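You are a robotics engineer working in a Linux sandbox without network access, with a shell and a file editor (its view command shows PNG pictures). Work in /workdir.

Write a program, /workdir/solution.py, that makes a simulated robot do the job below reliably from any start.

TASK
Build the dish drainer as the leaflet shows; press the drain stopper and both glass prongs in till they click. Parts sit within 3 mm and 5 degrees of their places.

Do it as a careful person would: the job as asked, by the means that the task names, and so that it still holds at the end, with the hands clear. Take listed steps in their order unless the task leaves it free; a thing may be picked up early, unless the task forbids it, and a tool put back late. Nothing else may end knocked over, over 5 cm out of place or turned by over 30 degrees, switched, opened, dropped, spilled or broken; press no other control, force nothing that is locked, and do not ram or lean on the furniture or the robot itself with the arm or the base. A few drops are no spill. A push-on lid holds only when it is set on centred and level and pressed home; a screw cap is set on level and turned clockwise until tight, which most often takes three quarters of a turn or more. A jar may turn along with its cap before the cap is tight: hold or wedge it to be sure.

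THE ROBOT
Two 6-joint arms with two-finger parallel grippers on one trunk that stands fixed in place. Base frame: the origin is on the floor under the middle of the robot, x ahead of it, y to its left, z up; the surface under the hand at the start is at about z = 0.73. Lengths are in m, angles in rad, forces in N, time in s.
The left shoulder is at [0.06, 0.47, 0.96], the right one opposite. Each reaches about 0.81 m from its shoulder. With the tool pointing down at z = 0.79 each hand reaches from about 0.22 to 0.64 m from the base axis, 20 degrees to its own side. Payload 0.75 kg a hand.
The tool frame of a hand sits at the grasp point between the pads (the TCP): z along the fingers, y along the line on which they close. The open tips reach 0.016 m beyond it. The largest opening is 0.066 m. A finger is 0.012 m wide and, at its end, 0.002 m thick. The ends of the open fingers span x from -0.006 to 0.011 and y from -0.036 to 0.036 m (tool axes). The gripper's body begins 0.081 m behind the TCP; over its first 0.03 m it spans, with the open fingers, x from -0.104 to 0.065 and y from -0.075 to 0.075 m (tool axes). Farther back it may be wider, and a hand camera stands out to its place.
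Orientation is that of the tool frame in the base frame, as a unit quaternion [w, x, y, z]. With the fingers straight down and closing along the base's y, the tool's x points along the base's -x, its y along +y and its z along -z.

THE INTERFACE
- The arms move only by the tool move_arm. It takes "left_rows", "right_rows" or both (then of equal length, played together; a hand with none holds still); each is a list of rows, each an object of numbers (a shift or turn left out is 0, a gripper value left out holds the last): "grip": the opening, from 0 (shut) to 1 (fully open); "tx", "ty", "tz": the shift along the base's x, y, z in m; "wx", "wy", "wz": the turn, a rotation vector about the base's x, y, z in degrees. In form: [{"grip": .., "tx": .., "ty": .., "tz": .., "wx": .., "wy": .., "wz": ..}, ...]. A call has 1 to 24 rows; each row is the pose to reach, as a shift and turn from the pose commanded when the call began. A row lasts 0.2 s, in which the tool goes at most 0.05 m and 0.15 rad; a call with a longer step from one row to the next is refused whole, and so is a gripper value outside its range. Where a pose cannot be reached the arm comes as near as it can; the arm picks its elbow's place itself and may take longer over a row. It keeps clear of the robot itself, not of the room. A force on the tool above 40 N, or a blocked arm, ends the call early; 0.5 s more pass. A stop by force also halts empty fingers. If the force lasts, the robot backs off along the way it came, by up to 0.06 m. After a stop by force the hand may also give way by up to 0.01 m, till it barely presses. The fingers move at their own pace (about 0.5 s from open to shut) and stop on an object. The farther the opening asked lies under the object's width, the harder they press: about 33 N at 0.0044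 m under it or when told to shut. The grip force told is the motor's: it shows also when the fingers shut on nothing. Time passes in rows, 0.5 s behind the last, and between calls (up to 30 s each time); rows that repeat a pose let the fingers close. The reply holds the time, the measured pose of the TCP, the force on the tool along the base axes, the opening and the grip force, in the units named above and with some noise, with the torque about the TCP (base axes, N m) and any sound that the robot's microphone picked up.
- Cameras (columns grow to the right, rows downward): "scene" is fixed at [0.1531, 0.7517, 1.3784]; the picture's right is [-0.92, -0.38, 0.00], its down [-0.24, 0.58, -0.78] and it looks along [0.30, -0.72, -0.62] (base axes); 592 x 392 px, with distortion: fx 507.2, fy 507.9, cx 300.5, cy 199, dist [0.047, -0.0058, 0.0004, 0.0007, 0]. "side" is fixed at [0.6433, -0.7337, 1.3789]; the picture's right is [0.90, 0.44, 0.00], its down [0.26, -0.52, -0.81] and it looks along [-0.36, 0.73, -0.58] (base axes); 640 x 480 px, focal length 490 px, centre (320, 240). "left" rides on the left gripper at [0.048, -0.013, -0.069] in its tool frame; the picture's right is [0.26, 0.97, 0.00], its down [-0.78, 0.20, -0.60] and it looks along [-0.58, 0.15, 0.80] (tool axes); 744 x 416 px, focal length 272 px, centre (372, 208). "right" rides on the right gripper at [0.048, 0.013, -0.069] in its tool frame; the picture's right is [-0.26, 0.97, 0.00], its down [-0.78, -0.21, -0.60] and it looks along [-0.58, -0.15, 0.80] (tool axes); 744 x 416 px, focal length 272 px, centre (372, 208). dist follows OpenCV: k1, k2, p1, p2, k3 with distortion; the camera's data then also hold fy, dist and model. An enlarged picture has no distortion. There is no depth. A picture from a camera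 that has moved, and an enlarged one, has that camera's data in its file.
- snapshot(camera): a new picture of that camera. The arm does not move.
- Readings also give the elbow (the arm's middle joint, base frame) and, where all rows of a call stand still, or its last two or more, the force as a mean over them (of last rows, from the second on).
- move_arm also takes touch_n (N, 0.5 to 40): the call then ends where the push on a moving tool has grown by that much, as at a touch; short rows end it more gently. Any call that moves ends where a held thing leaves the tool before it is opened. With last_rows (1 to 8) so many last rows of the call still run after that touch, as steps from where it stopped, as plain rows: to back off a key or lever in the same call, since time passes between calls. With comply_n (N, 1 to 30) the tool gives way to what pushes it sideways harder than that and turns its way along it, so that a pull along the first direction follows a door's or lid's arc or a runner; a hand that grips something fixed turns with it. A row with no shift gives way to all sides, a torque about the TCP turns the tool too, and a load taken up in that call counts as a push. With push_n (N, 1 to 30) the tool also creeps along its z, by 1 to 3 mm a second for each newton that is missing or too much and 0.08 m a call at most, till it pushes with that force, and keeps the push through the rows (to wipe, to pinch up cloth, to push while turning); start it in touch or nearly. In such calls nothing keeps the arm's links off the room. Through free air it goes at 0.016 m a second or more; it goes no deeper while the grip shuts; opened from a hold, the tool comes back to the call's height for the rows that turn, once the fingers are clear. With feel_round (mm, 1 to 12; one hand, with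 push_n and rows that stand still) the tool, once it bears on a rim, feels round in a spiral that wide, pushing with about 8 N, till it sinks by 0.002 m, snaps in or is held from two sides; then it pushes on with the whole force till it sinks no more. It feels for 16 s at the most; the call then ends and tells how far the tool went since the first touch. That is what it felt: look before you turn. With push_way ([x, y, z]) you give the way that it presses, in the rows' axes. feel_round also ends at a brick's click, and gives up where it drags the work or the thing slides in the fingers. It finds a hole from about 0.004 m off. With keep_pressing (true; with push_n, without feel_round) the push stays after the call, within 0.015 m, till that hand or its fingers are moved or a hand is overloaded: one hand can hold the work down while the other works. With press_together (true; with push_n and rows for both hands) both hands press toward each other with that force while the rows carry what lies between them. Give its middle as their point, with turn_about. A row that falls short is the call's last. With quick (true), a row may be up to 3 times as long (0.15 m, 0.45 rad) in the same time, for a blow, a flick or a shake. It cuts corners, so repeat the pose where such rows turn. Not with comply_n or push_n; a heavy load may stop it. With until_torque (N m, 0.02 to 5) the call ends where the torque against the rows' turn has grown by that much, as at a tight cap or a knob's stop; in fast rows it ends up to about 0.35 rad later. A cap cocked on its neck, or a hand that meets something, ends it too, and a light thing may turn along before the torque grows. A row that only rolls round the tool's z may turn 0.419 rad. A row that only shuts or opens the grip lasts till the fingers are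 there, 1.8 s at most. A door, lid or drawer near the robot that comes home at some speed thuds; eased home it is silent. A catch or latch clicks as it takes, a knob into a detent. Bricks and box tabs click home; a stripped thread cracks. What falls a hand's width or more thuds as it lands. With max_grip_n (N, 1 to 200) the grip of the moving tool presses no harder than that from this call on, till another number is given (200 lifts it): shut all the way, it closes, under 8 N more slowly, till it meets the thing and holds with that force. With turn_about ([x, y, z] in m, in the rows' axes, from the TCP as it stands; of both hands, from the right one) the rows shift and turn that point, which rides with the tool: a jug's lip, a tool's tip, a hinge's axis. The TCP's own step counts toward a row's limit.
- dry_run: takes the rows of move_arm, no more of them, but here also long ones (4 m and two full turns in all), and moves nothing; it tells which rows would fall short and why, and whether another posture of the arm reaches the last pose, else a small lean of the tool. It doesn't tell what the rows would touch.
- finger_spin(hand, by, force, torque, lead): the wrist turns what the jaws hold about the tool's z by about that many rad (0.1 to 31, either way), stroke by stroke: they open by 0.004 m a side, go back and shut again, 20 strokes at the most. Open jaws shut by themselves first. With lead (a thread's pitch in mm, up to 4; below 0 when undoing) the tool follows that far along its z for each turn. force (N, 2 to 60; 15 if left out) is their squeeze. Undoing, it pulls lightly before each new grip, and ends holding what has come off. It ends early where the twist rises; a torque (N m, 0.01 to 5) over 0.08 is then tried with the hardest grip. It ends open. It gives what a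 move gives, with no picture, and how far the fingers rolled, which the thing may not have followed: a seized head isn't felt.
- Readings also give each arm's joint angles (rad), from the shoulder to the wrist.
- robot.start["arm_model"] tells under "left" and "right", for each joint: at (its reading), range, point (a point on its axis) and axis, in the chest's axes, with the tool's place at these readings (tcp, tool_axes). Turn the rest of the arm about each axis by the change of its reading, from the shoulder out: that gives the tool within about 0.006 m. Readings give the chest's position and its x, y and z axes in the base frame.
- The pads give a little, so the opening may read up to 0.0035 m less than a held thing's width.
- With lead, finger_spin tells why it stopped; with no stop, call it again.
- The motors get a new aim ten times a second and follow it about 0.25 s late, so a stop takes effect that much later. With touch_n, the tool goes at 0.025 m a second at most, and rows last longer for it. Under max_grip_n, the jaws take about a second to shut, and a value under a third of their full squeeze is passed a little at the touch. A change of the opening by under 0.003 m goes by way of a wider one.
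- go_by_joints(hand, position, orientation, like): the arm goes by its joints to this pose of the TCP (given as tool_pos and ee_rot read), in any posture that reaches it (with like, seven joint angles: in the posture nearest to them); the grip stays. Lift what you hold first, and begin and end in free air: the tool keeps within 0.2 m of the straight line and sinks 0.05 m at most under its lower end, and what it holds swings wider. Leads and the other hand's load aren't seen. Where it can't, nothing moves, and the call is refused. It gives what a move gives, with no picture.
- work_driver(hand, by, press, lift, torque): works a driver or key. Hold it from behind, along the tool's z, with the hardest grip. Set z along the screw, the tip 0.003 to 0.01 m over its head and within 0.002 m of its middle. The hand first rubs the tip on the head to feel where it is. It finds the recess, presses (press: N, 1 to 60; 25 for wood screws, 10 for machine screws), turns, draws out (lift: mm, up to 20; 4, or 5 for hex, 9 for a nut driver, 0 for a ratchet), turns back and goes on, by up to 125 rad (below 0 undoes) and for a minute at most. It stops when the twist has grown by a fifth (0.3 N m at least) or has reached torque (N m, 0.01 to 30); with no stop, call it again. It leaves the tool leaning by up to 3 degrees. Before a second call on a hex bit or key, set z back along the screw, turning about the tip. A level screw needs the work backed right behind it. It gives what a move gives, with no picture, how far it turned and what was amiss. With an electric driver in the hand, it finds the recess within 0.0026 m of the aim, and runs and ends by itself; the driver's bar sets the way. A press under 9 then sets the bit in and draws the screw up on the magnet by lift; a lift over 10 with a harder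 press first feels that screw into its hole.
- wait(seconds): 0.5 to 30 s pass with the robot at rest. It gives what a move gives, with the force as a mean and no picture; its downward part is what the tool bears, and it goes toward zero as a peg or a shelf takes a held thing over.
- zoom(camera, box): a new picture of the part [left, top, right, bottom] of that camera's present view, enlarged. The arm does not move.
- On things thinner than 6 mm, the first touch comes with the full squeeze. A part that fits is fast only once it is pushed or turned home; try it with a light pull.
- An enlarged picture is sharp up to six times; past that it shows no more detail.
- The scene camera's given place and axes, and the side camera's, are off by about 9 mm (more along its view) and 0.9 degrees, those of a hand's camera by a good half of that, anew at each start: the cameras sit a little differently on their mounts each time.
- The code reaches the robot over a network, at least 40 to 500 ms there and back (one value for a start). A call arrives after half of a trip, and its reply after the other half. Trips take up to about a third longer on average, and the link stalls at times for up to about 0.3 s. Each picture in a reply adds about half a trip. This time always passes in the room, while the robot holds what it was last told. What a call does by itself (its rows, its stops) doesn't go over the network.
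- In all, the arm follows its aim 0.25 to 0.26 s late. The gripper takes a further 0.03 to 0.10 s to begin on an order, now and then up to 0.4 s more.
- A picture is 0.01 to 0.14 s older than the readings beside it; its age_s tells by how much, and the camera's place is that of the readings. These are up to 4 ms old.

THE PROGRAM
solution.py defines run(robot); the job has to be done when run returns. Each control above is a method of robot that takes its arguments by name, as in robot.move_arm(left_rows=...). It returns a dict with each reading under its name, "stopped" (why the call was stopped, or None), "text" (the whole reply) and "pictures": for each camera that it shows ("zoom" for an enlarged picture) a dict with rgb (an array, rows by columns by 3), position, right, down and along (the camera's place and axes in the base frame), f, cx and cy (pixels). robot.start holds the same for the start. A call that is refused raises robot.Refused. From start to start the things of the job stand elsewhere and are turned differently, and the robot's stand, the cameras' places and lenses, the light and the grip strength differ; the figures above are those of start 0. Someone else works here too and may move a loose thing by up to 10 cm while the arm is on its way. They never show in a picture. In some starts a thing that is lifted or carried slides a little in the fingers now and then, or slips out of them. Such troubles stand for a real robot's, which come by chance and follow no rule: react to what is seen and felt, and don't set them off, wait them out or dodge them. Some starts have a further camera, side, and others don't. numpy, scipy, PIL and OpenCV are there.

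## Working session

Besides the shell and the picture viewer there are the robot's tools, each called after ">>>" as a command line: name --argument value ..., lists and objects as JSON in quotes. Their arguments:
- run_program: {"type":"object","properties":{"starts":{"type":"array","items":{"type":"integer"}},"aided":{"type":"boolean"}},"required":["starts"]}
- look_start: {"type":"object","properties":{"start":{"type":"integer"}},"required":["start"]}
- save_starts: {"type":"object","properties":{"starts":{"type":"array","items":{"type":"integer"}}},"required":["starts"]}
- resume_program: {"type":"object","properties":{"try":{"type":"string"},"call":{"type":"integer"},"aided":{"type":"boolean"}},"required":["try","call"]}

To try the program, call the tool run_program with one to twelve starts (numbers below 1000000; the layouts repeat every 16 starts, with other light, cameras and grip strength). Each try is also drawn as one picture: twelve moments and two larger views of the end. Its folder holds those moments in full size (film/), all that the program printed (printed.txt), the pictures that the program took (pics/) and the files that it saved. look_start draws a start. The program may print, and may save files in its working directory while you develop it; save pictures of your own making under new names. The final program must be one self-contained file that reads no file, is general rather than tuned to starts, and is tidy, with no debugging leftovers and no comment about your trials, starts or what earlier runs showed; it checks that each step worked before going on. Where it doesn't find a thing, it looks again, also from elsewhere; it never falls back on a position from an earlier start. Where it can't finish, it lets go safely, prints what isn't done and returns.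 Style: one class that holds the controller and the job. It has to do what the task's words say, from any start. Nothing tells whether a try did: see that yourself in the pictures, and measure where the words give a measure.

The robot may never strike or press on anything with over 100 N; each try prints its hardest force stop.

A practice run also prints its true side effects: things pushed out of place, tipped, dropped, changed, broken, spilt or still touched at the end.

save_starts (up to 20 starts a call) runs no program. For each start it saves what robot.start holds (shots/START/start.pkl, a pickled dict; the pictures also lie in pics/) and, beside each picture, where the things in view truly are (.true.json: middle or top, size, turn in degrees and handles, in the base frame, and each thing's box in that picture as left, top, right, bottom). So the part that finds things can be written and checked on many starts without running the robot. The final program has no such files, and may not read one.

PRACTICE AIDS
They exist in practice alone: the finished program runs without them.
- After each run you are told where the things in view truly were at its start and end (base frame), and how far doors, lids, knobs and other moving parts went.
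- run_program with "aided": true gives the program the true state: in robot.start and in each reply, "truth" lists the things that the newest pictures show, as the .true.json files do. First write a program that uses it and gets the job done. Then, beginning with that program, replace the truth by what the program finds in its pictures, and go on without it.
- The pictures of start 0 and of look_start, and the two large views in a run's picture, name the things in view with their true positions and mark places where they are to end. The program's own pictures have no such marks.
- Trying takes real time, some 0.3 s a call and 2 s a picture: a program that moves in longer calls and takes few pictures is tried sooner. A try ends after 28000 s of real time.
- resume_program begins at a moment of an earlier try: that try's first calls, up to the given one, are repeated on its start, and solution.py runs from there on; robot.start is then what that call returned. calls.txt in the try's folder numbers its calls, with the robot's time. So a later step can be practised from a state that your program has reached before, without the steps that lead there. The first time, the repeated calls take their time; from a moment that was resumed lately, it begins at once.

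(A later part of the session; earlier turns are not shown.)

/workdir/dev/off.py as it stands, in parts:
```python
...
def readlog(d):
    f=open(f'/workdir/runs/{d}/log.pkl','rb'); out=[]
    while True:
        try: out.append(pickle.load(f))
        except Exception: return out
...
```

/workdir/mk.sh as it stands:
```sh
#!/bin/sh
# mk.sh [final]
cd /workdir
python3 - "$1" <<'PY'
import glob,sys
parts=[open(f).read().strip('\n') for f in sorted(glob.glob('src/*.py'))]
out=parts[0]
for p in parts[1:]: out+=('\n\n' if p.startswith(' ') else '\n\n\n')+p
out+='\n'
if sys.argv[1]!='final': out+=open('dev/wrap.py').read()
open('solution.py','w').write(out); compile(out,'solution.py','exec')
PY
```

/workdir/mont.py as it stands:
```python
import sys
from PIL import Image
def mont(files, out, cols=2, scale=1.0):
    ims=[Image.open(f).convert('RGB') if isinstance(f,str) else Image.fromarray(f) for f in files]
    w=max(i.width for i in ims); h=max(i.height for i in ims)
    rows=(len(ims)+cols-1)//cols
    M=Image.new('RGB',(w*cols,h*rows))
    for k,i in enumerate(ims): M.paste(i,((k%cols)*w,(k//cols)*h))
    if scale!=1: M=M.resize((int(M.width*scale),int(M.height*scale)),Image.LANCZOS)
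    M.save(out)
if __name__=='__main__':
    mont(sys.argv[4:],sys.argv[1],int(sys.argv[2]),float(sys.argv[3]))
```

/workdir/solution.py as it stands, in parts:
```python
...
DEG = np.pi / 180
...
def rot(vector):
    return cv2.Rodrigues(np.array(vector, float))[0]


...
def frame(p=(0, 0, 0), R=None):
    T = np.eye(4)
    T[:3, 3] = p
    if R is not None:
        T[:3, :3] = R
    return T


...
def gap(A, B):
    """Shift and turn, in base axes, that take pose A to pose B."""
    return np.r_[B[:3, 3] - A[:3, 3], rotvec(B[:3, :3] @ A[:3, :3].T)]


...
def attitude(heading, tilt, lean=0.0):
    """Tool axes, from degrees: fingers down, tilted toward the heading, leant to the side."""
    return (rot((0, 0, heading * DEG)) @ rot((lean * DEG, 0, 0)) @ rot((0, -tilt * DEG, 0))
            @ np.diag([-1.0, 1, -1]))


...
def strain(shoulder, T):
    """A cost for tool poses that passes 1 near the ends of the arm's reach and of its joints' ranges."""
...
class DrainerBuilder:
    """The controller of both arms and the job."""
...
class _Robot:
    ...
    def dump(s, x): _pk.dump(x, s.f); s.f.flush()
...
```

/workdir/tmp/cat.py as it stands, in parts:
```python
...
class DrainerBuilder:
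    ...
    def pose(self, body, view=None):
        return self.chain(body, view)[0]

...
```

>>> run_program --starts '[2,3,4,6,9,10,11,12,13,14,15]' --aided true

```text
start 2: the program ran to its end; ended at 931 s after 659 calls; force stops 0; side effects: none; picture: runs/015_start2/film.png
truly, at the start (base frame, m): drainer base middle [0.539, -0.027, 0.742], turned -91.0 degrees; drainer rail middle [0.377, 0.106, 0.741], turned -102.0 degrees; drainer rail middle [0.399, -0.14, 0.741], turned -88.0 degrees; plate hoop middle [0.502, 0.349, 0.789], turned -63.0 degrees; plate hoop middle [0.519, 0.315, 0.789], turned -63.0 degrees; plate hoop middle [0.537, 0.281, 0.789], turned -63.0 degrees; plate hoop middle [0.554, 0.248, 0.789], turned -63.0 degrees; plate hoop middle [0.571, 0.214, 0.789], turned -63.0 degrees; cutlery cup middle [0.405, -0.325, 0.775], turned 10.0 degrees; cup divider middle [0.506, -0.375, 0.792], turned -97.0 degrees; glass prong middle [0.579, -0.29, 0.793], turned 112.0 degrees; glass prong middle [0.598, -0.339, 0.793], turned 112.0 degrees; drain stopper middle [0.448, -0.231, 0.743], turned -65.0 degrees; hoop holder middle [0.537, 0.281, 0.752], turned -63.0 degrees; divider rack middle [0.506, -0.375, 0.75], turned -97.0 degrees; prong holder middle [0.588, -0.315, 0.74], turned -68.0 degrees
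truly, at the end (base frame, m): drainer base middle [0.444, -0.035, 0.742], turned -89.0 degrees; drainer rail middle [0.388, 0.011, 0.749], turned -89.0 degrees; drainer rail middle [0.498, 0.013, 0.749], turned 91.0 degrees; plate hoop middle [0.445, -0.052, 0.789], turned -89.0 degrees; plate hoop middle [0.444, -0.023, 0.789], turned -89.0 degrees; plate hoop middle [0.441, 0.078, 0.789], turned -89.0 degrees; plate hoop middle [0.442, 0.046, 0.789], turned -89.0 degrees; plate hoop middle [0.444, 0.015, 0.789], turned -89.0 degrees; cutlery cup middle [0.49, -0.146, 0.783], turned -89.0 degrees; cup divider middle [0.49, -0.147, 0.794], turned -89.0 degrees; glass prong middle [0.413, -0.169, 0.797], turned 121.0 degrees; glass prong middle [0.412, -0.119, 0.797], turned 122.0 degrees; drain stopper middle [0.373, -0.145, 0.754], turned -35.0 degrees; divider rack middle [0.503, -0.375, 0.75], turned -97.0 degrees; hoop holder middle [0.535, 0.282, 0.752], turned -63.0 degrees; prong holder middle [0.587, -0.315, 0.74], turned -69.0 degrees

start 3: the program ran to its end; ended at 636 s after 499 calls; force stops 0; side effects: none; picture: runs/015_start3/film.png
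truly, at the start (base frame, m): drainer base middle [0.546, 0.113, 0.742], turned -90.0 degrees; drainer rail middle [0.342, 0.202, 0.741], turned -79.0 degrees; drainer rail middle [0.384, -0.064, 0.741], turned -91.0 degrees; plate hoop middle [0.504, 0.502, 0.789], turned -80.0 degrees; plate hoop middle [0.511, 0.465, 0.789], turned -80.0 degrees; plate hoop middle [0.517, 0.427, 0.789], turned -80.0 degrees; plate hoop middle [0.524, 0.39, 0.789], turned -80.0 degrees; plate hoop middle [0.531, 0.352, 0.789], turned -80.0 degrees; cutlery cup middle [0.476, -0.144, 0.775], turned -93.0 degrees; cup divider middle [0.606, -0.297, 0.792], turned -65.0 degrees; glass prong middle [0.582, -0.097, 0.793], turned 86.0 degrees; glass prong middle [0.579, -0.149, 0.793], turned 86.0 degrees; drain stopper middle [0.356, 0.068, 0.743], turned -63.0 degrees; hoop holder middle [0.517, 0.427, 0.752], turned -80.0 degrees; prong holder middle [0.58, -0.123, 0.74], turned -94.0 degrees
truly, at the end (base frame, m): drainer base middle [0.461, 0.096, 0.742], turned -95.0 degrees; drainer rail middle [0.411, 0.148, 0.749], turned -95.0 degrees; drainer rail middle [0.52, 0.138, 0.749], turned -95.0 degrees; plate hoop middle [0.471, 0.207, 0.789], turned -96.0 degrees; plate hoop middle [0.469, 0.175, 0.789], turned -96.0 degrees; plate hoop middle [0.466, 0.143, 0.789], turned -95.0 degrees; plate hoop middle [0.46, 0.082, 0.789], turned -95.0 degrees; plate hoop middle [0.463, 0.108, 0.789], turned -95.0 degrees; cutlery cup middle [0.495, -0.019, 0.783], turned -95.0 degrees; cup divider middle [0.495, -0.019, 0.794], turned 85.0 degrees; glass prong middle [0.416, -0.035, 0.797], turned 145.0 degrees; glass prong middle [0.42, 0.015, 0.797], turned 115.0 degrees; drain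 stopper middle [0.378, -0.006, 0.754], turned -73.0 degrees; hoop holder middle [0.517, 0.427, 0.752], turned -79.0 degrees; divider rack middle [0.603, -0.299, 0.75], turned -65.0 degrees

start 4: the program ran to its end; ended at 606 s after 486 calls; force stops 0; side effects: none; picture: runs/015_start4/film.png
truly, at the start (base frame, m): drainer base middle [0.536, 0.055, 0.742], turned -85.0 degrees; drainer rail middle [0.37, 0.336, 0.741], turned -70.0 degrees; drainer rail middle [0.359, -0.008, 0.741], turned -80.0 degrees; plate hoop middle [0.567, 0.433, 0.789], turned -86.0 degrees; plate hoop middle [0.57, 0.395, 0.789], turned -86.0 degrees; plate hoop middle [0.572, 0.357, 0.789], turned -86.0 degrees; plate hoop middle [0.574, 0.319, 0.789], turned -86.0 degrees; plate hoop middle [0.577, 0.281, 0.789], turned -86.0 degrees; cutlery cup middle [0.482, -0.206, 0.775], turned -108.0 degrees; cup divider middle [0.369, -0.18, 0.792], turned -80.0 degrees; glass prong middle [0.599, -0.208, 0.793], turned 87.0 degrees; glass prong middle [0.596, -0.26, 0.793], turned 87.0 degrees; drain stopper middle [0.705, -0.34, 0.743], turned -32.0 degrees; divider rack middle [0.369, -0.18, 0.75], turned -80.0 degrees; hoop holder middle [0.572, 0.357, 0.752], turned -86.0 degrees; prong holder middle [0.598, -0.234, 0.74], turned -93.0 degrees
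truly, at the end (base frame, m): drainer base middle [0.435, 0.07, 0.742], turned -83.0 degrees; drainer rail middle [0.484, 0.123, 0.749], turned -83.0 degrees; drainer rail middle [0.374, 0.11, 0.749], turned -83.0 degrees; plate hoop middle [0.421, 0.178, 0.789], turned -83.0 degrees; plate hoop middle [0.425, 0.146, 0.789], turned -83.0 degrees; plate hoop middle [0.429, 0.115, 0.789], turned -83.0 degrees; plate hoop middle [0.432, 0.085, 0.789], turned -83.0 degrees; plate hoop middle [0.436, 0.055, 0.789], turned -83.0 degrees; cutlery cup middle [0.491, -0.036, 0.783], turned -83.0 degrees; cup divider middle [0.491, -0.036, 0.794], turned 97.0 degrees; glass prong middle [0.411, -0.017, 0.797], turned 127.0 degrees; glass prong middle [0.416, -0.067, 0.797], turned 96.0 degrees; drain stopper middle [0.374, -0.046, 0.754], turned -46.0 degrees; hoop holder middle [0.568, 0.359, 0.752], turned -87.0 degrees; divider rack middle [0.367, -0.18, 0.75], turned -80.0 degrees; prong holder middle [0.598, -0.234, 0.74], turned -93.0 degrees

start 6: the program ran to its end; ended at 338 s after 278 calls; force stops 0; side effects: none; picture: runs/015_start6/film.png
truly, at the start (base frame, m): drainer base middle [0.42, -0.047, 0.742], turned -89.0 degrees; drainer rail middle [0.269, 0.088, 0.741], turned 89.0 degrees; drainer rail middle [0.263, -0.155, 0.741], turned -84.0 degrees; plate hoop middle [0.481, 0.342, 0.789], turned -107.0 degrees; plate hoop middle [0.47, 0.306, 0.789], turned -107.0 degrees; plate hoop middle [0.459, 0.269, 0.789], turned -107.0 degrees; plate hoop middle [0.449, 0.233, 0.789], turned -107.0 degrees; plate hoop middle [0.438, 0.196, 0.789], turned -107.0 degrees; cutlery cup middle [0.307, -0.379, 0.775], turned 8.0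 degrees; cup divider middle [0.435, -0.37, 0.792], turned -85.0 degrees; glass prong middle [0.522, -0.333, 0.793], turned 87.0 degrees; glass prong middle [0.519, -0.385, 0.793], turned 87.0 degrees; drain stopper middle [0.235, -0.287, 0.743], turned -136.0 degrees; hoop holder middle [0.459, 0.269, 0.752], turned -107.0 degrees; divider rack middle [0.435, -0.37, 0.75], turned -85.0 degrees; leaflet middle [0.678, -0.093, 0.863], turned -89.0 degrees
truly, at the end (base frame, m): drainer base middle [0.322, -0.009, 0.742], turned -90.0 degrees; drainer rail middle [0.267, 0.038, 0.749], turned 90.0 degrees; drainer rail middle [0.377, 0.038, 0.749], turned 90.0 degrees; plate hoop middle [0.322, 0.105, 0.789], turned -90.0 degrees; plate hoop middle [0.322, 0.07, 0.789], turned -90.0 degrees; plate hoop middle [0.321, 0.038, 0.789], turned -90.0 degrees; plate hoop middle [0.446, 0.233, 0.789], turned -107.0 degrees; plate hoop middle [0.435, 0.197, 0.789], turned -106.0 degrees; cutlery cup middle [0.307, -0.379, 0.775], turned 8.0 degrees; cup divider middle [0.435, -0.37, 0.792], turned -85.0 degrees; glass prong middle [0.522, -0.333, 0.793], turned 87.0 degrees; glass prong middle [0.519, -0.385, 0.793], turned 87.0 degrees; drain stopper middle [0.249, -0.118, 0.754], turned -109.0 degrees; divider rack middle [0.435, -0.37, 0.75], turned -85.0 degrees; hoop holder middle [0.457, 0.27, 0.752], turned -107.0 degrees; prong holder middle [0.52, -0.359, 0.74], turned -93.0 degrees
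Trying again: stopped in row 9 (left hand): the held thing left the tool; the commanded pose is now the measured one

start 9: the program ran to its end; ended at 605 s after 411 calls; force stops 1, the hardest at 40 N; side effects: none; picture: runs/015_start9/film.png
truly, at the start (base frame, m): drainer base middle [0.488, -0.054, 0.742], turned -88.0 degrees; drainer rail middle [0.302, 0.19, 0.741], turned 75.0 degrees; drainer rail middle [0.313, -0.098, 0.741], turned 112.0 degrees; plate hoop middle [0.439, 0.314, 0.789], turned -93.0 degrees; plate hoop middle [0.437, 0.276, 0.789], turned -93.0 degrees; plate hoop middle [0.435, 0.238, 0.789], turned -93.0 degrees; plate hoop middle [0.433, 0.2, 0.789], turned -93.0 degrees; plate hoop middle [0.431, 0.162, 0.789], turned -93.0 degrees; cutlery cup middle [0.45, -0.299, 0.775], turned -168.0 degrees; cup divider middle [0.519, -0.448, 0.792], turned -73.0 degrees; glass prong middle [0.548, -0.263, 0.793], turned 90.0 degrees; glass prong middle [0.548, -0.315, 0.793], turned 90.0 degrees; drain stopper middle [0.383, -0.346, 0.743], turned -88.0 degrees; hoop holder middle [0.435, 0.238, 0.752], turned -93.0 degrees; prong holder middle [0.548, -0.289, 0.74], turned -90.0 degrees; divider rack middle [0.519, -0.448, 0.75], turned -73.0 degrees
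truly, at the end (base frame, m): drainer base middle [0.391, -0.055, 0.742], turned -91.0 degrees; drainer rail middle [0.446, -0.009, 0.749], turned -91.0 degrees; drainer rail middle [0.337, -0.008, 0.749], turned 89.0 degrees; plate hoop middle [0.392, 0.058, 0.789], turned -90.0 degrees; plate hoop middle [0.391, 0.021, 0.789], turned -90.0 degrees; plate hoop middle [0.391, -0.006, 0.789], turned 90.0 degrees; plate hoop middle [0.377, 0.043, 0.789], turned -91.0 degrees; plate hoop middle [0.39, -0.07, 0.789], turned -90.0 degrees; cutlery cup middle [0.45, -0.299, 0.775], turned -168.0 degrees; cup divider middle [0.519, -0.448, 0.792], turned -73.0 degrees; glass prong middle [0.548, -0.263, 0.793], turned 90.0 degrees; glass prong middle [0.548, -0.315, 0.793], turned 90.0 degrees; drain stopper middle [0.316, -0.164, 0.754], turned -65.0 degrees; divider rack middle [0.519, -0.448, 0.75], turned -73.0 degrees; hoop holder middle [0.436, 0.237, 0.752], turned -93.0 degrees; prong holder middle [0.548, -0.289, 0.74], turned -90.0 degrees
Trying again: stopped in row 2 (left hand): the force on the tool passed its limit at 40 N (the readings are from after the stop); the commanded pose is now the measured one

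start 10: the program ran to its end; ended at 717 s after 499 calls; force stops 0; side effects: none; picture: runs/015_start10/film.png
truly, at the start (base frame, m): drainer base middle [0.571, 0.01, 0.742], turned -89.0 degrees; drainer rail middle [0.419, 0.261, 0.741], turned -96.0 degrees; drainer rail middle [0.386, -0.091, 0.741], turned -91.0 degrees; plate hoop middle [0.604, 0.447, 0.789], turned -118.0 degrees; plate hoop middle [0.586, 0.413, 0.789], turned -118.0 degrees; plate hoop middle [0.568, 0.38, 0.789], turned -118.0 degrees; plate hoop middle [0.55, 0.346, 0.789], turned -118.0 degrees; plate hoop middle [0.532, 0.313, 0.789], turned -118.0 degrees; cutlery cup middle [0.438, -0.345, 0.775], turned 45.0 degrees; cup divider middle [0.549, -0.297, 0.792], turned -73.0 degrees; glass prong middle [0.709, -0.201, 0.793], turned 91.0 degrees; glass prong middle [0.71, -0.253, 0.793], turned 91.0 degrees; drain stopper middle [0.48, -0.244, 0.743], turned 84.0 degrees; hoop holder middle [0.568, 0.38, 0.752], turned -118.0 degrees; divider rack middle [0.549, -0.297, 0.75], turned -73.0 degrees
truly, at the end (base frame, m): drainer base middle [0.465, -0.04, 0.742], turned -88.0 degrees; drainer rail middle [0.409, 0.005, 0.749], turned 92.0 degrees; drainer rail middle [0.519, 0.009, 0.749], turned -88.0 degrees; plate hoop middle [0.465, -0.054, 0.789], turned -88.0 degrees; plate hoop middle [0.464, -0.022, 0.789], turned -88.0 degrees; plate hoop middle [0.463, 0.009, 0.789], turned -88.0 degrees; plate hoop middle [0.462, 0.042, 0.789], turned -88.0 degrees; plate hoop middle [0.462, 0.068, 0.789], turned -88.0 degrees; cutlery cup middle [0.511, -0.152, 0.783], turned -88.0 degrees; cup divider middle [0.511, -0.152, 0.794], turned 92.0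 degrees; glass prong middle [0.435, -0.175, 0.797], turned -179.0 degrees; glass prong middle [0.433, -0.125, 0.797], turned 151.0 degrees; drain stopper middle [0.394, -0.152, 0.754], turned 91.0 degrees; hoop holder middle [0.569, 0.38, 0.752], turned -118.0 degrees; divider rack middle [0.552, -0.296, 0.75], turned -73.0 degrees

start 11: the program ran to its end; ended at 95 s after 58 calls; force stops 0; side effects: none; picture: runs/015_start11/film.png
truly, at the start (base frame, m): drainer base middle [0.552, 0.047, 0.742], turned -86.0 degrees; drainer rail middle [0.365, 0.237, 0.741], turned 68.0 degrees; drainer rail middle [0.337, -0.167, 0.741], turned 90.0 degrees; plate hoop middle [0.553, 0.441, 0.789], turned -100.0 degrees; plate hoop middle [0.546, 0.404, 0.789], turned -100.0 degrees; plate hoop middle [0.54, 0.366, 0.789], turned -100.0 degrees; plate hoop middle [0.533, 0.329, 0.789], turned -100.0 degrees; plate hoop middle [0.527, 0.291, 0.789], turned -100.0 degrees; cutlery cup middle [0.424, -0.212, 0.775], turned 20.0 degrees; cup divider middle [0.509, -0.293, 0.792], turned -98.0 degrees; glass prong middle [0.591, -0.193, 0.793], turned 93.0 degrees; glass prong middle [0.593, -0.245, 0.793], turned 93.0 degrees; drain stopper middle [0.529, -0.378, 0.743], turned -3.0 degrees; divider rack middle [0.509, -0.293, 0.75], turned -98.0 degrees; prong holder middle [0.592, -0.219, 0.74], turned -87.0 degrees; hoop holder middle [0.54, 0.366, 0.752], turned -100.0 degrees
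truly, at the end (base frame, m): drainer base middle [0.552, 0.047, 0.742], turned -86.0 degrees; drainer rail middle [0.372, 0.236, 0.741], turned 68.0 degrees; drainer rail middle [0.337, -0.167, 0.741], turned 90.0 degrees; plate hoop middle [0.553, 0.441, 0.789], turned -100.0 degrees; plate hoop middle [0.546, 0.404, 0.789], turned -100.0 degrees; plate hoop middle [0.54, 0.366, 0.789], turned -100.0 degrees; plate hoop middle [0.533, 0.329, 0.789], turned -100.0 degrees; plate hoop middle [0.527, 0.291, 0.789], turned -100.0 degrees; cutlery cup middle [0.424, -0.212, 0.775], turned 20.0 degrees; cup divider middle [0.509, -0.293, 0.792], turned -98.0 degrees; glass prong middle [0.591, -0.193, 0.793], turned 93.0 degrees; glass prong middle [0.593, -0.245, 0.793], turned 93.0 degrees; drain stopper middle [0.485, -0.067, 0.754], turned -27.0 degrees; hoop holder middle [0.54, 0.366, 0.752], turned -100.0 degrees; divider rack middle [0.509, -0.293, 0.75], turned -98.0 degrees; prong holder middle [0.592, -0.219, 0.74], turned -87.0 degrees
Trying again: stopped in row 10 (left hand): the held thing left the tool; the commanded pose is now the measured one

start 12: the program ran to its end; ended at 874 s after 608 calls; force stops 0; side effects: none; picture: runs/015_start12/film.png
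truly, at the start (base frame, m): drainer base middle [0.474, -0.095, 0.742], turned -92.0 degrees; drainer rail middle [0.303, 0.167, 0.741], turned -103.0 degrees; drainer rail middle [0.325, -0.089, 0.741], turned -86.0 degrees; plate hoop middle [0.495, 0.3, 0.789], turned -112.0 degrees; plate hoop middle [0.481, 0.265, 0.789], turned -112.0 degrees; plate hoop middle [0.466, 0.23, 0.789], turned -112.0 degrees; plate hoop middle [0.452, 0.194, 0.789], turned -112.0 degrees; plate hoop middle [0.437, 0.159, 0.789], turned -112.0 degrees; cutlery cup middle [0.431, -0.313, 0.775], turned -94.0 degrees; cup divider middle [0.448, -0.404, 0.792], turned -55.0 degrees; glass prong middle [0.565, -0.309, 0.793], turned 90.0 degrees; glass prong middle [0.564, -0.361, 0.793], turned 90.0 degrees; drain stopper middle [0.371, -0.372, 0.743], turned 85.0 degrees; hoop holder middle [0.466, 0.23, 0.752], turned -112.0 degrees; divider rack middle [0.448, -0.404, 0.75], turned -55.0 degrees; prong holder middle [0.564, -0.335, 0.74], turned -90.0 degrees
truly, at the end (base frame, m): drainer base middle [0.38, -0.07, 0.742], turned -94.0 degrees; drainer rail middle [0.438, -0.026, 0.749], turned -94.0 degrees; drainer rail middle [0.288, -0.137, 0.76], turned -102.0 degrees; plate hoop middle [0.378, -0.09, 0.789], turned -93.0 degrees; plate hoop middle [0.381, -0.06, 0.789], turned -91.0 degrees; plate hoop middle [0.387, 0.044, 0.789], turned -94.0 degrees; plate hoop middle [0.383, -0.022, 0.789], turned -94.0 degrees; plate hoop middle [0.386, 0.008, 0.789], turned -94.0 degrees; cutlery cup middle [0.416, -0.185, 0.783], turned -94.0 degrees; cup divider middle [0.416, -0.186, 0.794], turned 86.0 degrees; glass prong middle [0.34, -0.152, 0.797], turned 116.0 degrees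; glass prong middle [0.337, -0.201, 0.797], turned 146.0 degrees; drain stopper middle [0.299, -0.174, 0.754], turned -152.0 degrees; divider rack middle [0.449, -0.403, 0.75], turned -55.0 degrees; prong holder middle [0.565, -0.335, 0.74], turned -89.0 degrees; hoop holder middle [0.465, 0.232, 0.752], turned -111.0 degrees

start 13: the program ran to its end; ended at 366 s after 221 calls; force stops 0; side effects: none; picture: runs/015_start13/film.png
truly, at the start (base frame, m): drainer base middle [0.543, -0.07, 0.742], turned -90.0 degrees; drainer rail middle [0.369, -0.004, 0.741], turned -115.0 degrees; drainer rail middle [0.366, -0.306, 0.741], turned 91.0 degrees; plate hoop middle [0.567, 0.336, 0.789], turned -98.0 degrees; plate hoop middle [0.561, 0.299, 0.789], turned -98.0 degrees; plate hoop middle [0.556, 0.261, 0.789], turned -98.0 degrees; plate hoop middle [0.551, 0.223, 0.789], turned -98.0 degrees; plate hoop middle [0.546, 0.186, 0.789], turned -98.0 degrees; cutlery cup middle [0.595, -0.423, 0.775], turned -75.0 degrees; cup divider middle [0.481, -0.313, 0.792], turned -63.0 degrees; glass prong middle [0.597, -0.284, 0.793], turned 88.0 degrees; glass prong middle [0.595, -0.336, 0.793], turned 88.0 degrees; drain stopper middle [0.423, -0.495, 0.743], turned -177.0 degrees; divider rack middle [0.481, -0.313, 0.75], turned -63.0 degrees; prong holder middle [0.596, -0.31, 0.74], turned -92.0 degrees; hoop holder middle [0.556, 0.261, 0.752], turned -98.0 degrees
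truly, at the end (base frame, m): drainer base middle [0.447, -0.027, 0.742], turned -94.0 degrees; drainer rail middle [0.459, 0.021, 0.749], turned -95.0 degrees; drainer rail middle [0.396, 0.024, 0.749], turned -94.0 degrees; plate hoop middle [0.567, 0.336, 0.789], turned -98.0 degrees; plate hoop middle [0.561, 0.299, 0.789], turned -98.0 degrees; plate hoop middle [0.556, 0.261, 0.789], turned -98.0 degrees; plate hoop middle [0.551, 0.223, 0.789], turned -98.0 degrees; plate hoop middle [0.546, 0.186, 0.789], turned -98.0 degrees; cutlery cup middle [0.595, -0.423, 0.775], turned -75.0 degrees; cup divider middle [0.481, -0.313, 0.792], turned -63.0 degrees; glass prong middle [0.597, -0.284, 0.793], turned 88.0 degrees; glass prong middle [0.595, -0.336, 0.793], turned 88.0 degrees; drain stopper middle [0.366, -0.13, 0.754], turned -158.0 degrees; divider rack middle [0.481, -0.313, 0.75], turned -63.0 degrees; hoop holder middle [0.556, 0.261, 0.752], turned -98.0 degrees; press knob middle [0.398, 0.665, 0.738], turned 90.0 degrees
Trying again: the rail is not where it was
Trying again: the rail is not where it was
Trying again: the rail is not where it was
Trying again: the rail is not where it was
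Trying again: the rail is not where it was
Trying again: the rail is not where it was
Trying again: the rail is not where it was
Trying again: the rail is not where it was

start 14: the program ran to its end; ended at 201 s after 131 calls; force stops 0; side effects: none; picture: runs/015_start14/film.png
truly, at the start (base frame, m): drainer base middle [0.427, -0.129, 0.742], turned 90.0 degrees; drainer rail middle [0.248, 0.086, 0.741], turned -82.0 degrees; drainer rail middle [0.269, -0.189, 0.741], turned -97.0 degrees; plate hoop middle [0.418, 0.282, 0.789], turned -60.0 degrees; plate hoop middle [0.437, 0.249, 0.789], turned -60.0 degrees; plate hoop middle [0.455, 0.216, 0.789], turned -60.0 degrees; plate hoop middle [0.474, 0.183, 0.789], turned -60.0 degrees; plate hoop middle [0.493, 0.15, 0.789], turned -60.0 degrees; cutlery cup middle [0.542, -0.487, 0.775], turned 139.0 degrees; cup divider middle [0.261, -0.358, 0.792], turned -121.0 degrees; glass prong middle [0.527, -0.337, 0.793], turned 90.0 degrees; glass prong middle [0.527, -0.389, 0.793], turned 90.0 degrees; drain stopper middle [0.404, -0.453, 0.743], turned 169.0 degrees; hoop holder middle [0.455, 0.216, 0.752], turned -60.0 degrees; divider rack middle [0.261, -0.358, 0.75], turned -121.0 degrees; prong holder middle [0.527, -0.363, 0.74], turned -90.0 degrees
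truly, at the end (base frame, m): drainer base middle [0.426, -0.129, 0.742], turned 90.0 degrees; drainer rail middle [0.248, 0.086, 0.741], turned -82.0 degrees; drainer rail middle [0.371, -0.177, 0.749], turned -90.0 degrees; plate hoop middle [0.418, 0.282, 0.789], turned -60.0 degrees; plate hoop middle [0.437, 0.249, 0.789], turned -60.0 degrees; plate hoop middle [0.455, 0.216, 0.789], turned -60.0 degrees; plate hoop middle [0.474, 0.183, 0.789], turned -60.0 degrees; plate hoop middle [0.493, 0.15, 0.789], turned -60.0 degrees; cutlery cup middle [0.542, -0.487, 0.775], turned 139.0 degrees; cup divider middle [0.261, -0.358, 0.792], turned -121.0 degrees; glass prong middle [0.527, -0.337, 0.793], turned 90.0 degrees; glass prong middle [0.527, -0.389, 0.793], turned 90.0 degrees; drain stopper middle [0.5, -0.02, 0.754], turned -43.0 degrees; divider rack middle [0.261, -0.358, 0.75], turned -121.0 degrees; short mould wall middle [0.402, 0.635, 0.767], turned -90.0 degrees; prong holder middle [0.527, -0.363, 0.74], turned -90.0 degrees
Trying again: right hand out of reach, approached as far as the arm can
Trying again: right hand out of reach, approached as far as the arm can
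Trying again: right hand out of reach, approached as far as the arm can
Trying again: right hand out of reach, approached as far as the arm can
Trying again: right hand out of reach, approached as far as the arm can
Trying again: right hand out of reach, approached as far as the arm can
Trying again: right hand out of reach, approached as far as the arm can
Trying again: right hand out of reach, approached as far as the arm can

start 15: the program ran to its end; ended at 132 s after 98 calls; force stops 0; side effects: none; picture: runs/015_start15/film.png
truly, at the start (base frame, m): drainer base middle [0.452, 0.084, 0.742], turned -92.0 degrees; drainer rail middle [0.224, 0.268, 0.741], turned 86.0 degrees; drainer rail middle [0.213, -0.151, 0.741], turned 89.0 degrees; plate hoop middle [0.335, 0.473, 0.789], turned -77.0 degrees; plate hoop middle [0.343, 0.436, 0.789], turned -77.0 degrees; plate hoop middle [0.352, 0.398, 0.789], turned -77.0 degrees; plate hoop middle [0.36, 0.361, 0.789], turned -77.0 degrees; plate hoop middle [0.368, 0.324, 0.789], turned -77.0 degrees; cutlery cup middle [0.3, -0.148, 0.775], turned -62.0 degrees; cup divider middle [0.436, -0.257, 0.792], turned -57.0 degrees; glass prong middle [0.542, -0.173, 0.793], turned 86.0 degrees; glass prong middle [0.538, -0.225, 0.793], turned 86.0 degrees; drain stopper middle [0.409, -0.18, 0.743], turned 121.0 degrees; hoop holder middle [0.352, 0.398, 0.752], turned -77.0 degrees; divider rack middle [0.436, -0.257, 0.75], turned -57.0 degrees; prong holder middle [0.54, -0.199, 0.74], turned -94.0 degrees
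truly, at the end (base frame, m): drainer base middle [0.452, 0.084, 0.742], turned -92.0 degrees; drainer rail middle [0.224, 0.268, 0.741], turned 86.0 degrees; drainer rail middle [0.213, -0.151, 0.741], turned 89.0 degrees; plate hoop middle [0.335, 0.473, 0.789], turned -77.0 degrees; plate hoop middle [0.343, 0.436, 0.789], turned -77.0 degrees; plate hoop middle [0.352, 0.398, 0.789], turned -77.0 degrees; plate hoop middle [0.36, 0.361, 0.789], turned -77.0 degrees; plate hoop middle [0.368, 0.324, 0.789], turned -77.0 degrees; cutlery cup middle [0.3, -0.148, 0.775], turned -62.0 degrees; cup divider middle [0.436, -0.257, 0.792], turned -57.0 degrees; glass prong middle [0.542, -0.173, 0.793], turned 86.0 degrees; glass prong middle [0.538, -0.225, 0.793], turned 86.0 degrees; drain stopper middle [0.374, -0.022, 0.754], turned 115.0 degrees; hoop holder middle [0.352, 0.398, 0.752], turned -77.0 degrees; divider rack middle [0.436, -0.257, 0.75], turned -57.0 degrees; prong holder middle [0.54, -0.199, 0.74], turned -94.0 degrees
Trying again: left hand out of reach, approached as far as the arm can
Trying again: left hand out of reach, approached as far as the arm can
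Trying again: left hand out of reach, approached as far as the arm can
Trying again: left hand out of reach, approached as far as the arm can
Trying again: left hand out of reach, approached as far as the arm can
Trying again: left hand out of reach, approached as far as the arm can
Trying again: left hand out of reach, approached as far as the arm can
Trying again: left hand out of reach, approached as far as the arm can
```

```bash
cd /workdir && cat > dev/lg.sh <<'E'
#!/bin/sh
# lg.sh run from to [nosteer]
awk -v a=$2 -v b=$3 '$1>=a && $1<=b' /workdir/runs/$1/log.txt | grep -v "confirm base True" | grep -v "${4:-zzzz}" | sed 's/ e \[.*F/ F/; s/; the commanded pose.*//; s/ real [0-9]*//; s/^\([0-9]*\) [0-9]*s */\1 /' | cut -c1-${W:-170}
E
chmod +x dev/lg.sh; dev/lg.sh 015_start6 262 280; dev/lg.sh 015_start11 44 60; W=260 dev/lg.sh 015_start14 78 100 steer | head -12;  W=260 dev/lg.sh 015_start15 40 56 steer | head -12; dev/lg.sh 015_start13 85 165 steer; python3 - <<'E'
import sys; sys.path.insert(0,'dev')
from off import *
for d in ('015_start6','015_start11'):
    L=[x for x in readlog(d) if x[0]=='move_arm']
    for i,x in enumerate(L):
        if x[3]['stopped']:
            for y in L[i-1:i+1]: print(y[1],len(y[2]['left_rows']),y[3]['time_s'],y[3]['left_tool_pos'],y[3]['left_grip_width'],y[3]['left_grip_force'])
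            print(x[3]['text'][:200])
E
```

```text
264 END [-0.4 -0.6 0.5][0.5 0.3 -0.1] err [0.1 -1.9 0.5] tilt 0
264 INSTALL hoop left [-14 0 8] cost 0.08 toolz [-0.00 -0.09 -1.00]
266 confirm hoop True [-0.5 -0.1 0.1][0.0 0.0 -0.1] hof:0.83/181 hof:0.80/164 hof:0.79/165
268 confirm hoop True [-0.2 0.2 -0.0][0.0 -0.0 0.1] hof:0.81/179 hof:0.80/89 hof:0.81/166
270 steer [-0.0 0.3 0.4][-0.2 -0.2 -0.0] push None F [4 -4 6]
272 grip 0 0.0112
273 !! stopped in row 9 (left hand): the held thing left the tool
273 FAILED stopped in row 9 (left hand): the held thing left the tool
273 END [124.2 228.3 38.5][-0.2 0.3 -16.8] 
275 grip 0.012 0.012
278 FINISHED cpu 18
44 END [0.3 -0.2 0.2][-0.5 -0.2 -0.0] err [0.5 -0.6 -0.2] tilt 0
44 INSTALL rail left [-46 -55 8] cost 0.17 toolz [-0.09 0.00 -1.00]
46 confirm rail True [2.0 0.1 -0.3][-0.0 0.0 0.2] raf:0.87/248
48 confirm rail True [-0.3 0.5 -0.2][-0.0 -0.0 0.0] raf:0.86/280
50 steer [-0.5 0.2 0.1][-0.1 -0.1 0.0] push None F [-7 7 7]
52 grip 0 0.0231
53 !! stopped in row 10 (left hand): the held thing left the tool
53 FAILED stopped in row 10 (left hand): the held thing left the tool
53 END [-127.8 145.6 40.5][-0.1 -0.5 -25.8] 
55 grip 0.012 0.012
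58 FINISHED cpu 7
84 grip 0.04 0.0402
87 END [-0.2 -0.4 0.1][-0.1 -0.8 -0.1] err [-0.4 1.6 0.1] tilt 0
87 INSTALL rail right [-46 -55 8] cost 1.83 toolz [0.09 0.00 -1.00]
90 confirm rail True [-0.9 1.7 0.0][-0.0 -0.0 -0.2] rah:0.84/245
92 confirm rail True [-0.1 0.0 -0.0][0.0 -0.0 0.1] rah:0.71/291
94 !! None None [('right hand out of reach, approached as far as the arm can', "row 2 (row 2: the arm would meet the robot's body; short by 0.005 m and 0.0 rad)")]
94 FAILED right hand out of reach, approached as far as the arm can
94 END [-233.4 263.5 -8.1][0.0 -0.0 7.9] err [-0.5 2.4 -0.0] tilt 0
94 INSTALL rail right [-46 -55 8] cost 1.94 toolz [0.09 0.00 -1.00]
96 confirm rail True [-0.5 -0.4 -0.0][0.0 -0.0 -0.0] rah:0.82/243
98 confirm rail True [0.0 0.1 -0.0][0.0 -0.0 0.1] rah:0.75/292
100 !! None None [('right hand out of reach, approached as far as the arm can', "row 2 (row 2: the arm would meet the robot's body; short by 0.007 m and 0.0 rad)")]
43 !! None snap []
45 grip 0.036000000000000004 0.0356
48 END [0.1 -0.1 0.2][-0.4 -0.0 -0.0] err [0.5 -1.5 -0.2] tilt 0
48 INSTALL rail left [-46 -55 8] cost 2.00 toolz [-0.09 0.21 -0.97]
50 confirm rail True [1.6 -2.4 -0.1][0.0 0.0 0.1] raf:0.81/244
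52 confirm rail True [0.5 -0.9 0.3][0.0 0.0 0.1] raf:0.86/246
54 !! None None [('left hand out of reach, approached as far as the arm can', "row 3 (row 3: the arm would meet the robot's body; short by 0.005 m and 0.0 rad)")]
54 FAILED left hand out of reach, approached as far as the arm can
54 END [-175.8 133.4 -7.9][0.0 -0.0 -1.9] err [-1.5 -3.0 0.1] tilt 0
54 INSTALL rail left [-46 -55 8] cost 1.39 toolz [0.00 0.21 -0.98]
56 confirm rail True [0.7 -0.2 0.2][0.0 0.0 -0.1] raf:0.83/245
90 grip 0 0.0027
94 grip 0.016 0.0157
97 END slid [-0.7 37.3 -0.1][0.0 -0.0 -0.3]
97 INSTALL rail left [-46 0 8] cost 2.17 toolz [-0.57 0.00 -0.82]
99 confirm rail True [0.1 -0.8 -0.3][-0.0 -0.0 -0.2] raf:0.87/252
101 confirm rail True [-1.6 -0.3 -0.4][-0.0 -0.0 -0.1] raf:0.79/249
105 grip 0 0.0231
108 watch right True cam-target [-208 -79 180]
110 inspect [1.3 1.0 29.2][-0.2 -1.3 0.3] raf:0.87/239 rah:0.67/225 inhand [-0.3 0.1 -1.0][0.1 0.0 -0.3] err [1.0 -3.0 -0.8] tilt 1
115 inspect [2.0 -0.6 13.0][0.3 -0.3 0.1] raf:0.86/258 rao:0.65/340 inhand [0.0 0.0 -0.0][-0.1 0.0 0.0] err [0.8 -3.6 -1.0] tilt 0
121 inspect [-2.4 -0.3 2.2][0.3 0.3 -0.4] raf:0.85/257 rao:0.63/344 inhand [-0.2 0.0 0.4][0.0 -0.0 0.1] err [0.5 -4.4 0.2] tilt 1
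125 grip 0.04 0.04
128 END [0.5 3.2 0.1][-0.0 -0.6 0.1] err [0.2 -0.8 0.1] tilt 0
128 SLIDE right [-52.4 11.3 0.0 -104.8 22.5 0.0] [47.0 -103.0 26.0]
137 grip 0 0.0027
141 grip 0.016 0.0157
144 END slid [-96.3 7.1 -0.1][-0.0 -0.0 -3.9]
144 INSTALL rail left [-46 55 8] cost 0.65 toolz [0.50 0.00 -0.87]
147 confirm rail True [0.5 -0.1 0.1][0.0 0.0 -0.2] baf:0.82/272 raf:0.05/265 raf:0.86/225 stf:0.83/100
149 confirm rail False [-0.1 -0.3 0.0][0.0 0.0 0.1] baf:0.78/208 raf:0.07/252 raf:0.86/93
151 watch right True cam-target [-123 -99 365]
153 watch right True cam-target [49 -44 326]
154 find base True [0.449 -0.023 0.731] -94
154 FAILED the rail is not where it was
154 END [-55.0 4.3 0.8][0.1 -0.1 0.3] err [-9.1 -1.4 0.8] tilt 0
154 INSTALL rail left [-46 55 8] cost 0.69 toolz [0.50 0.00 -0.87]
156 confirm rail True [-0.3 -0.1 0.0][0.0 0.0 0.0] baf:0.84/283 raf:0.05/246 raf:0.86/212 stf:0.82/101
158 confirm rail False [-0.0 -0.2 0.0][0.0 -0.0 -0.0] baf:0.75/211 raf:0.05/244 raf:0.87/91
160 watch right True cam-target [-116 -98 383]
162 watch right True cam-target [48 -43 329]
163 find base True [0.449 -0.023 0.731] -94
163 FAILED the rail is not where it was
163 END [-55.1 4.4 0.8][0.1 -0.1 0.3] err [-9.1 -1.4 0.8] tilt 0
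163 INSTALL rail left [-46 55 8] cost 0.70 toolz [0.50 0.00 -0.87]
165 confirm rail True [-0.3 -0.0 0.0][-0.0 0.0 0.1] baf:0.84/280 raf:0.05/247 raf:0.86/211 stf:0.82/101
272 1 324.5 [0.4505, 0.229, 0.8442] 0.0112 33.1
273 10 326.8 [0.4513, 0.2301, 0.8829] 0.0 26.2
time_s: 326.8
left_tool_pos: [0.4513, 0.2301, 0.8829]
left_ee_rot: [0.061, 0.163, 0.985, 0.009]
left_force: [2.5, -0.6, 5.4]
left_moment: [0.19, 0.38, 0.04]
left_grip_width: 0.0
left_grip_force: 26.2

52 1 78.3 [0.3648, 0.2356, 0.7542] 0.0231 31.1
53 10 81.4 [0.3645, 0.2337, 0.8026] 0.0 23.7
time_s: 81.4
left_tool_pos: [0.3645, 0.2337, 0.8026]
left_ee_rot: [0.045, 0.807, 0.587, -0.043]
left_force: [-0.2, -0.7, 1.7]
left_moment: [0.18, 0.26, -0.1]
left_grip_width: 0.0
left_grip_force: 23.7
```

```bash
cd /workdir && cat > dev/sm.sh <<'E'
#!/bin/sh
# sm.sh run start...
r=$1; shift
for s in "$@"; do echo "== $s: $(grep -E "INSTALL|FAILED|SLIDE|FINISHED|PASS|!! [^N]|reach" /workdir/runs/${r}_start$s/log.txt | sed 's/^\([0-9]*\) [0-9]*s */\1 /; s/ toolz.*//; s/INSTALL //; s/ left / L /; s/ right / R /; s/cost //; s/\(SLIDE .\) \[[^ ]* [^ ]* [^ ]* \([^ .]*\)[^ ]* \([^ .]*\).*/\1 \2 \3/; s/ \[\([-0-9]*\) \([-0-9]*\) [0-9]*\]/ \1,\2/' | cut -c1-70 | tr '\n' '|')"; done
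E
chmod +x dev/sm.sh; dev/sm.sh 015 2 9 10 12 4 3;  grep "confirm base" runs/015_start12/log.txt | awk '{s=""; for(i=1;i<=NF;i++) if($i ~ /^ra/) s=s" "$i; print $1,s}' | awk 'NR%3==0' | sed -n '7,16p'
```

```text
== 2: 12 stopper R 110,-74 0.02|47 rail L -46,-55 0.41|83 SLIDE R 2 -62|99 SLIDE R -2 63|114 SLIDE R -10 -67|129 rail R -46,0 0.58|159 SLIDE R -84 52|176 rail L -46,55 0.58|213 hoop L -78,0 0.19|248 hoop R 18,0 0.59|288 hoop L -78,0 0.19|330 hoop L -14,0 2.14|368 hoop L -110,0 0.12|403 hoop L -78,0 0.29|439 hoop L -46,0 1.85|473 hoop L -78,0 5.77|511 cup R 113,44 0.10|546 divider R 0,0 0.15|589 prong R 135,-34 0.02|623 prong R 85,-34 0.03|659 FINISHED real 1895 cpu 36|
== 9: 12 stopper R 110,-74 0.31|45 rail L -46,-55 0.21|82 SLIDE R -78 2|98 rail L -46,55 1.12|134 SLIDE R -30 5|149 hoop L -110,0 0.07|186 hoop L -78,0 0.15|223 hoop L 18,0 1.46|260 hoop L -46,0 0.25|297 hoop L -78,0 2.91|406 !! stopped in row 2 (left hand): the force on the tool passed its |406 FAILED stopped in row 2 (left hand): the force on the tool passed |411 FINISHED real 1455 cpu 25|
== 10: 12 stopper R 110,-74 0.04|44 rail L -46,-55 0.35|83 SLIDE L -50 63|100 rail L -46,55 0.58|136 hoop L -110,0 0.05|172 hoop L -78,0 0.09|210 hoop L -46,0 0.22|249 hoop L -14,0 0.59|285 hoop L 18,0 1.45|319 cup R 113,44 1.13|356 SLIDE R -49 -116|371 divider R 0,0 0.25|418 prong R 85,-34 0.56|455 prong R 135,-34 0.96|499 FINISHED real 1556 cpu 26|
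== 12: 12 stopper R 110,-74 0.92|46 rail R -46,-55 0.07|85 rail R -46,55 0.82|121 SLIDE R -101 29|137 hoop L -110,0 0.05|177 hoop R 18,0 0.45|235 hoop L -110,0 0.05|270 hoop R -14,0 0.47|310 hoop L -110,0 0.06|349 hoop L -78,0 0.22|384 hoop L -46,0 3.42|420 hoop L -78,0 0.15|459 cup R 113,44 0.06|494 divider R 0,0 0.10|535 prong R 85,-34 0.02|572 prong R 135,-34 0.02|608 FINISHED real 1881 cpu 33|
== 4: 12 stopper R 110,-74 0.39|49 rail L -46,-55 0.07|87 SLIDE L -105 10|102 rail L -46,55 0.13|140 hoop L -110,0 0.05|178 hoop L -78,0 0.05|214 hoop L -46,0 0.06|250 hoop L -14,0 0.07|289 hoop L 18,0 0.20|332 cup R 113,44 0.37|367 divider R 0,0 0.54|411 prong R 135,-34 0.06|446 prong R 85,-34 0.12|486 FINISHED real 1429 cpu 25|
== 3: 12 stopper R 110,-74 0.15|47 rail L -46,-55 0.08|84 rail L -46,55 0.77|121 hoop L -110,0 0.04|160 hoop L -78,0 0.06|196 hoop L -46,0 0.17|234 hoop L -14,0 0.40|270 hoop L 18,0 0.93|328 SLIDE R -101 -6|344 cup R 113,44 0.69|378 divider R 0,0 0.97|423 prong R 85,-34 0.11|459 prong R 135,-34 0.29|499 FINISHED real 1480 cpu 26|
198  rao:0.81/141 rah:0.83/259 rao:0.07/151 rah:0.04/30
218  rao:0.81/144 rah:0.83/260 rao:0.04/160 rah:0.08/41
248  rah:0.84/280 raf:0.86/252 rah:0.04/290 raf:0.00/12
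270  rao:0.83/273 raf:0.85/253 rao:0.02/233 raf:0.02/59
297  rao:0.83/169 rah:0.82/223 rao:0.05/190 rah:0.02/27
330  rao:0.84/269 raf:0.86/191 rao:0.02/227 raf:0.00/44
362  rah:0.81/239 raf:0.83/190 rah:0.05/277
384  rao:0.82/274 raf:0.82/205 rao:0.04/249 raf:0.02/29
407  rao:0.80/211 raf:0.84/215 rao:0.04/238
437  rao:0.76/153 raf:0.65/159 rao:0.09/98
```

```bash
cd /workdir && grep -l dry_run dev/e*.py; cat dev/e6.py | head -20; ls runs | head -30 | tr '\n' ' '; grep -h -m2 "body" runs/00*/printed.txt | cut -c1-600 | head -3; cd dev; python3 - <<'E'
from off import *
from PIL import Image
a=np.array(Image.open('/workdir/shots/15/pics/000_scene.png').convert('RGB'))
fs=sorted(glob.glob('/workdir/runs/015_start14/film/*')); print(fs[-6:])
b=np.array(Image.open(fs[9]).convert('RGB'))
mont([a,cv2.resize(b,(int(b.shape[1]*392/b.shape[0]),392))],'/workdir/tmp/a.png',2)
E
```

```text
dev/e5.py

def run(robot):
    r = _Robot(robot); b = _Dev(r); rng = np.random.default_rng(int(abs(robot.start['left_tool_pos'][1])*1e4)); rec = []
    for arm, p in ((b.arms[1], (0.42, -0.12, 0.93)), (b.arms[0], (0.4, 0.2, 0.95))):
        b.travel(arm, frame(p, attitude(0, 10))); c0 = arm.command.copy(); d = np.zeros(6)
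        for k in range(70):
            d = 0.85 * d + rng.normal(size=6) * np.array([4, 22, 10, 8, 9, 8]) * 1e-3 * rng.choice([0.4, 1])
            hold = k % 10 == 9
            rows = 1 if k < 40 else 3
            b.send(arm, [arm.command] if hold else list(np.linspace(arm.command, c0 + d, rows + 1)[1:]))
            rec.append((arm.name, rows, hold, arm.command.copy(), arm.q.copy(), r.t))
        b.park(arm)
    _pk.dump(rec, open('rec.pkl', 'wb'))
001_start0 003_start1 004_start1 005_start15 006_start15 006_start31 007_start15 007_start5 007_start6 007_start8 008_start5 009_start10 009_start13 009_start14 009_start15 009_start4 010_start8 011_start0 011_start4 011_start8 012_start8 013_start8 014_start0 014_start1 014_start3 014_start5 014_start6 014_start7 015_start10 015_start11 0 0.15 right hand would fall short: row 13, 14, 15, 16, 17, 18, 19, 20, 21, 22 (row 13: the arm would meet the robot's body; short by 0.013 m and 0.0 rad; no
0 0.2 right hand would fall short: row 18, 19, 20, 21, 22 (row 18: the arm would meet the robot's body; short by 0.006 m and 0.0 rad; no clear posture reach
['/workdir/runs/015_start14/film/06_97s.png', '/workdir/runs/015_start14/film/07_108s.png', '/workdir/runs/015_start14/film/08_128s.png', '/workdir/runs/015_start14/film/09_154s.png', '/workdir/runs/015_start14/film/10_172s.png', '/workdir/runs/015_start14/film/11_201s.png']
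```

View /workdir/tmp/a.png

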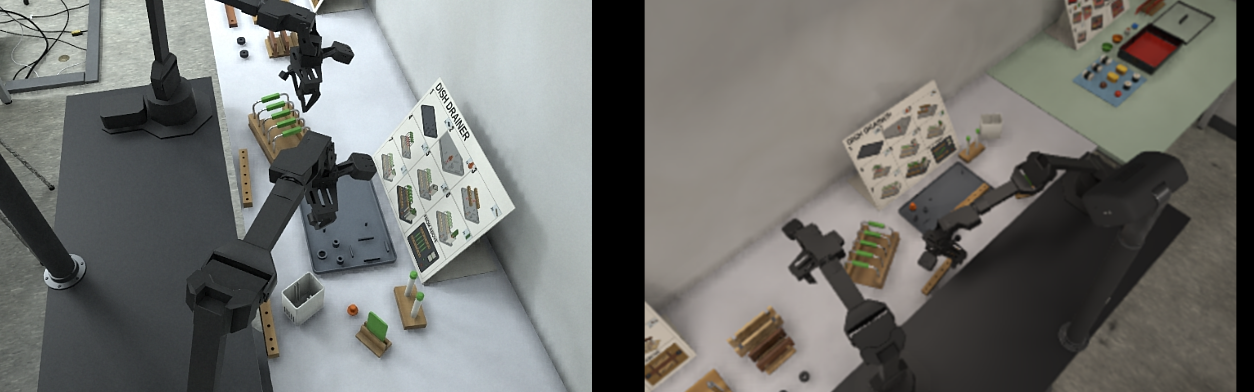

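```bash
cd /workdir && cat > dev/e8.py <<'E'

def run(robot):
    b = DrainerBuilder(robot); rng = np.random.default_rng(1); rec = []
    def rows(arm, poses): return [dict(zip(('tx','ty','tz','wx','wy','wz'), (gap(arm.read, T) / [1,1,1,DEG,DEG,DEG]).tolist())) for T in poses]
    L, R = b.arms
    while len(rec) < 250:
        arm = b.arms[rng.integers(2)]; A = attitude(rng.uniform(0, 360), rng.uniform(-35, 35), rng.uniform(-25, 25)); y, z = rng.uniform(-0.05, 0.3) * arm.side, rng.choice([0.75, 0.75, rng.uniform(0.75, 0.86)])
        P = [frame((x, y, z), A) for x in np.linspace(0.36, 0.153, 24)]
        if strain(arm.shoulder, np.array(P)).max() > 1.5: continue
        try: rec.append(('body', arm.side, P, robot.dry_run(**{arm.name + '_rows': rows(arm, P)})['text']))
        except robot.Refused as e: rec.append(('refused', str(e)))
    while len(rec) < 450:
        plain = len(rec) % 2
        A, B = (attitude(-90 * s + (0 if plain else rng.uniform(-60, 60)), rng.uniform(15, 85)) @ rot((0, 0, 0 if plain else rng.choice([0, -1.57, 1.57]))) for s in (1, -1))
        PL = [frame((0.33, d, 0.93), A) for d in np.linspace(0.115, 0, 24)]; PR = [frame((0.33, -d, 0.93), B) for d in np.linspace(0.115, 0, 24)]
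        if max(strain(L.shoulder, np.array(PL)).max(), strain(R.shoulder, np.array(PR)).max()) > 1.5: continue
        try: rec.append(('hands', PL, PR, robot.dry_run(left_rows=rows(L, PL), right_rows=rows(R, PR))['text']))
        except robot.Refused as e: rec.append(('refused', str(e)))
    _pk.dump(rec, open('rec.pkl', 'wb'))
E
./mk.sh && cat dev/e8.py >> solution.py
```

```text
(no output)
```

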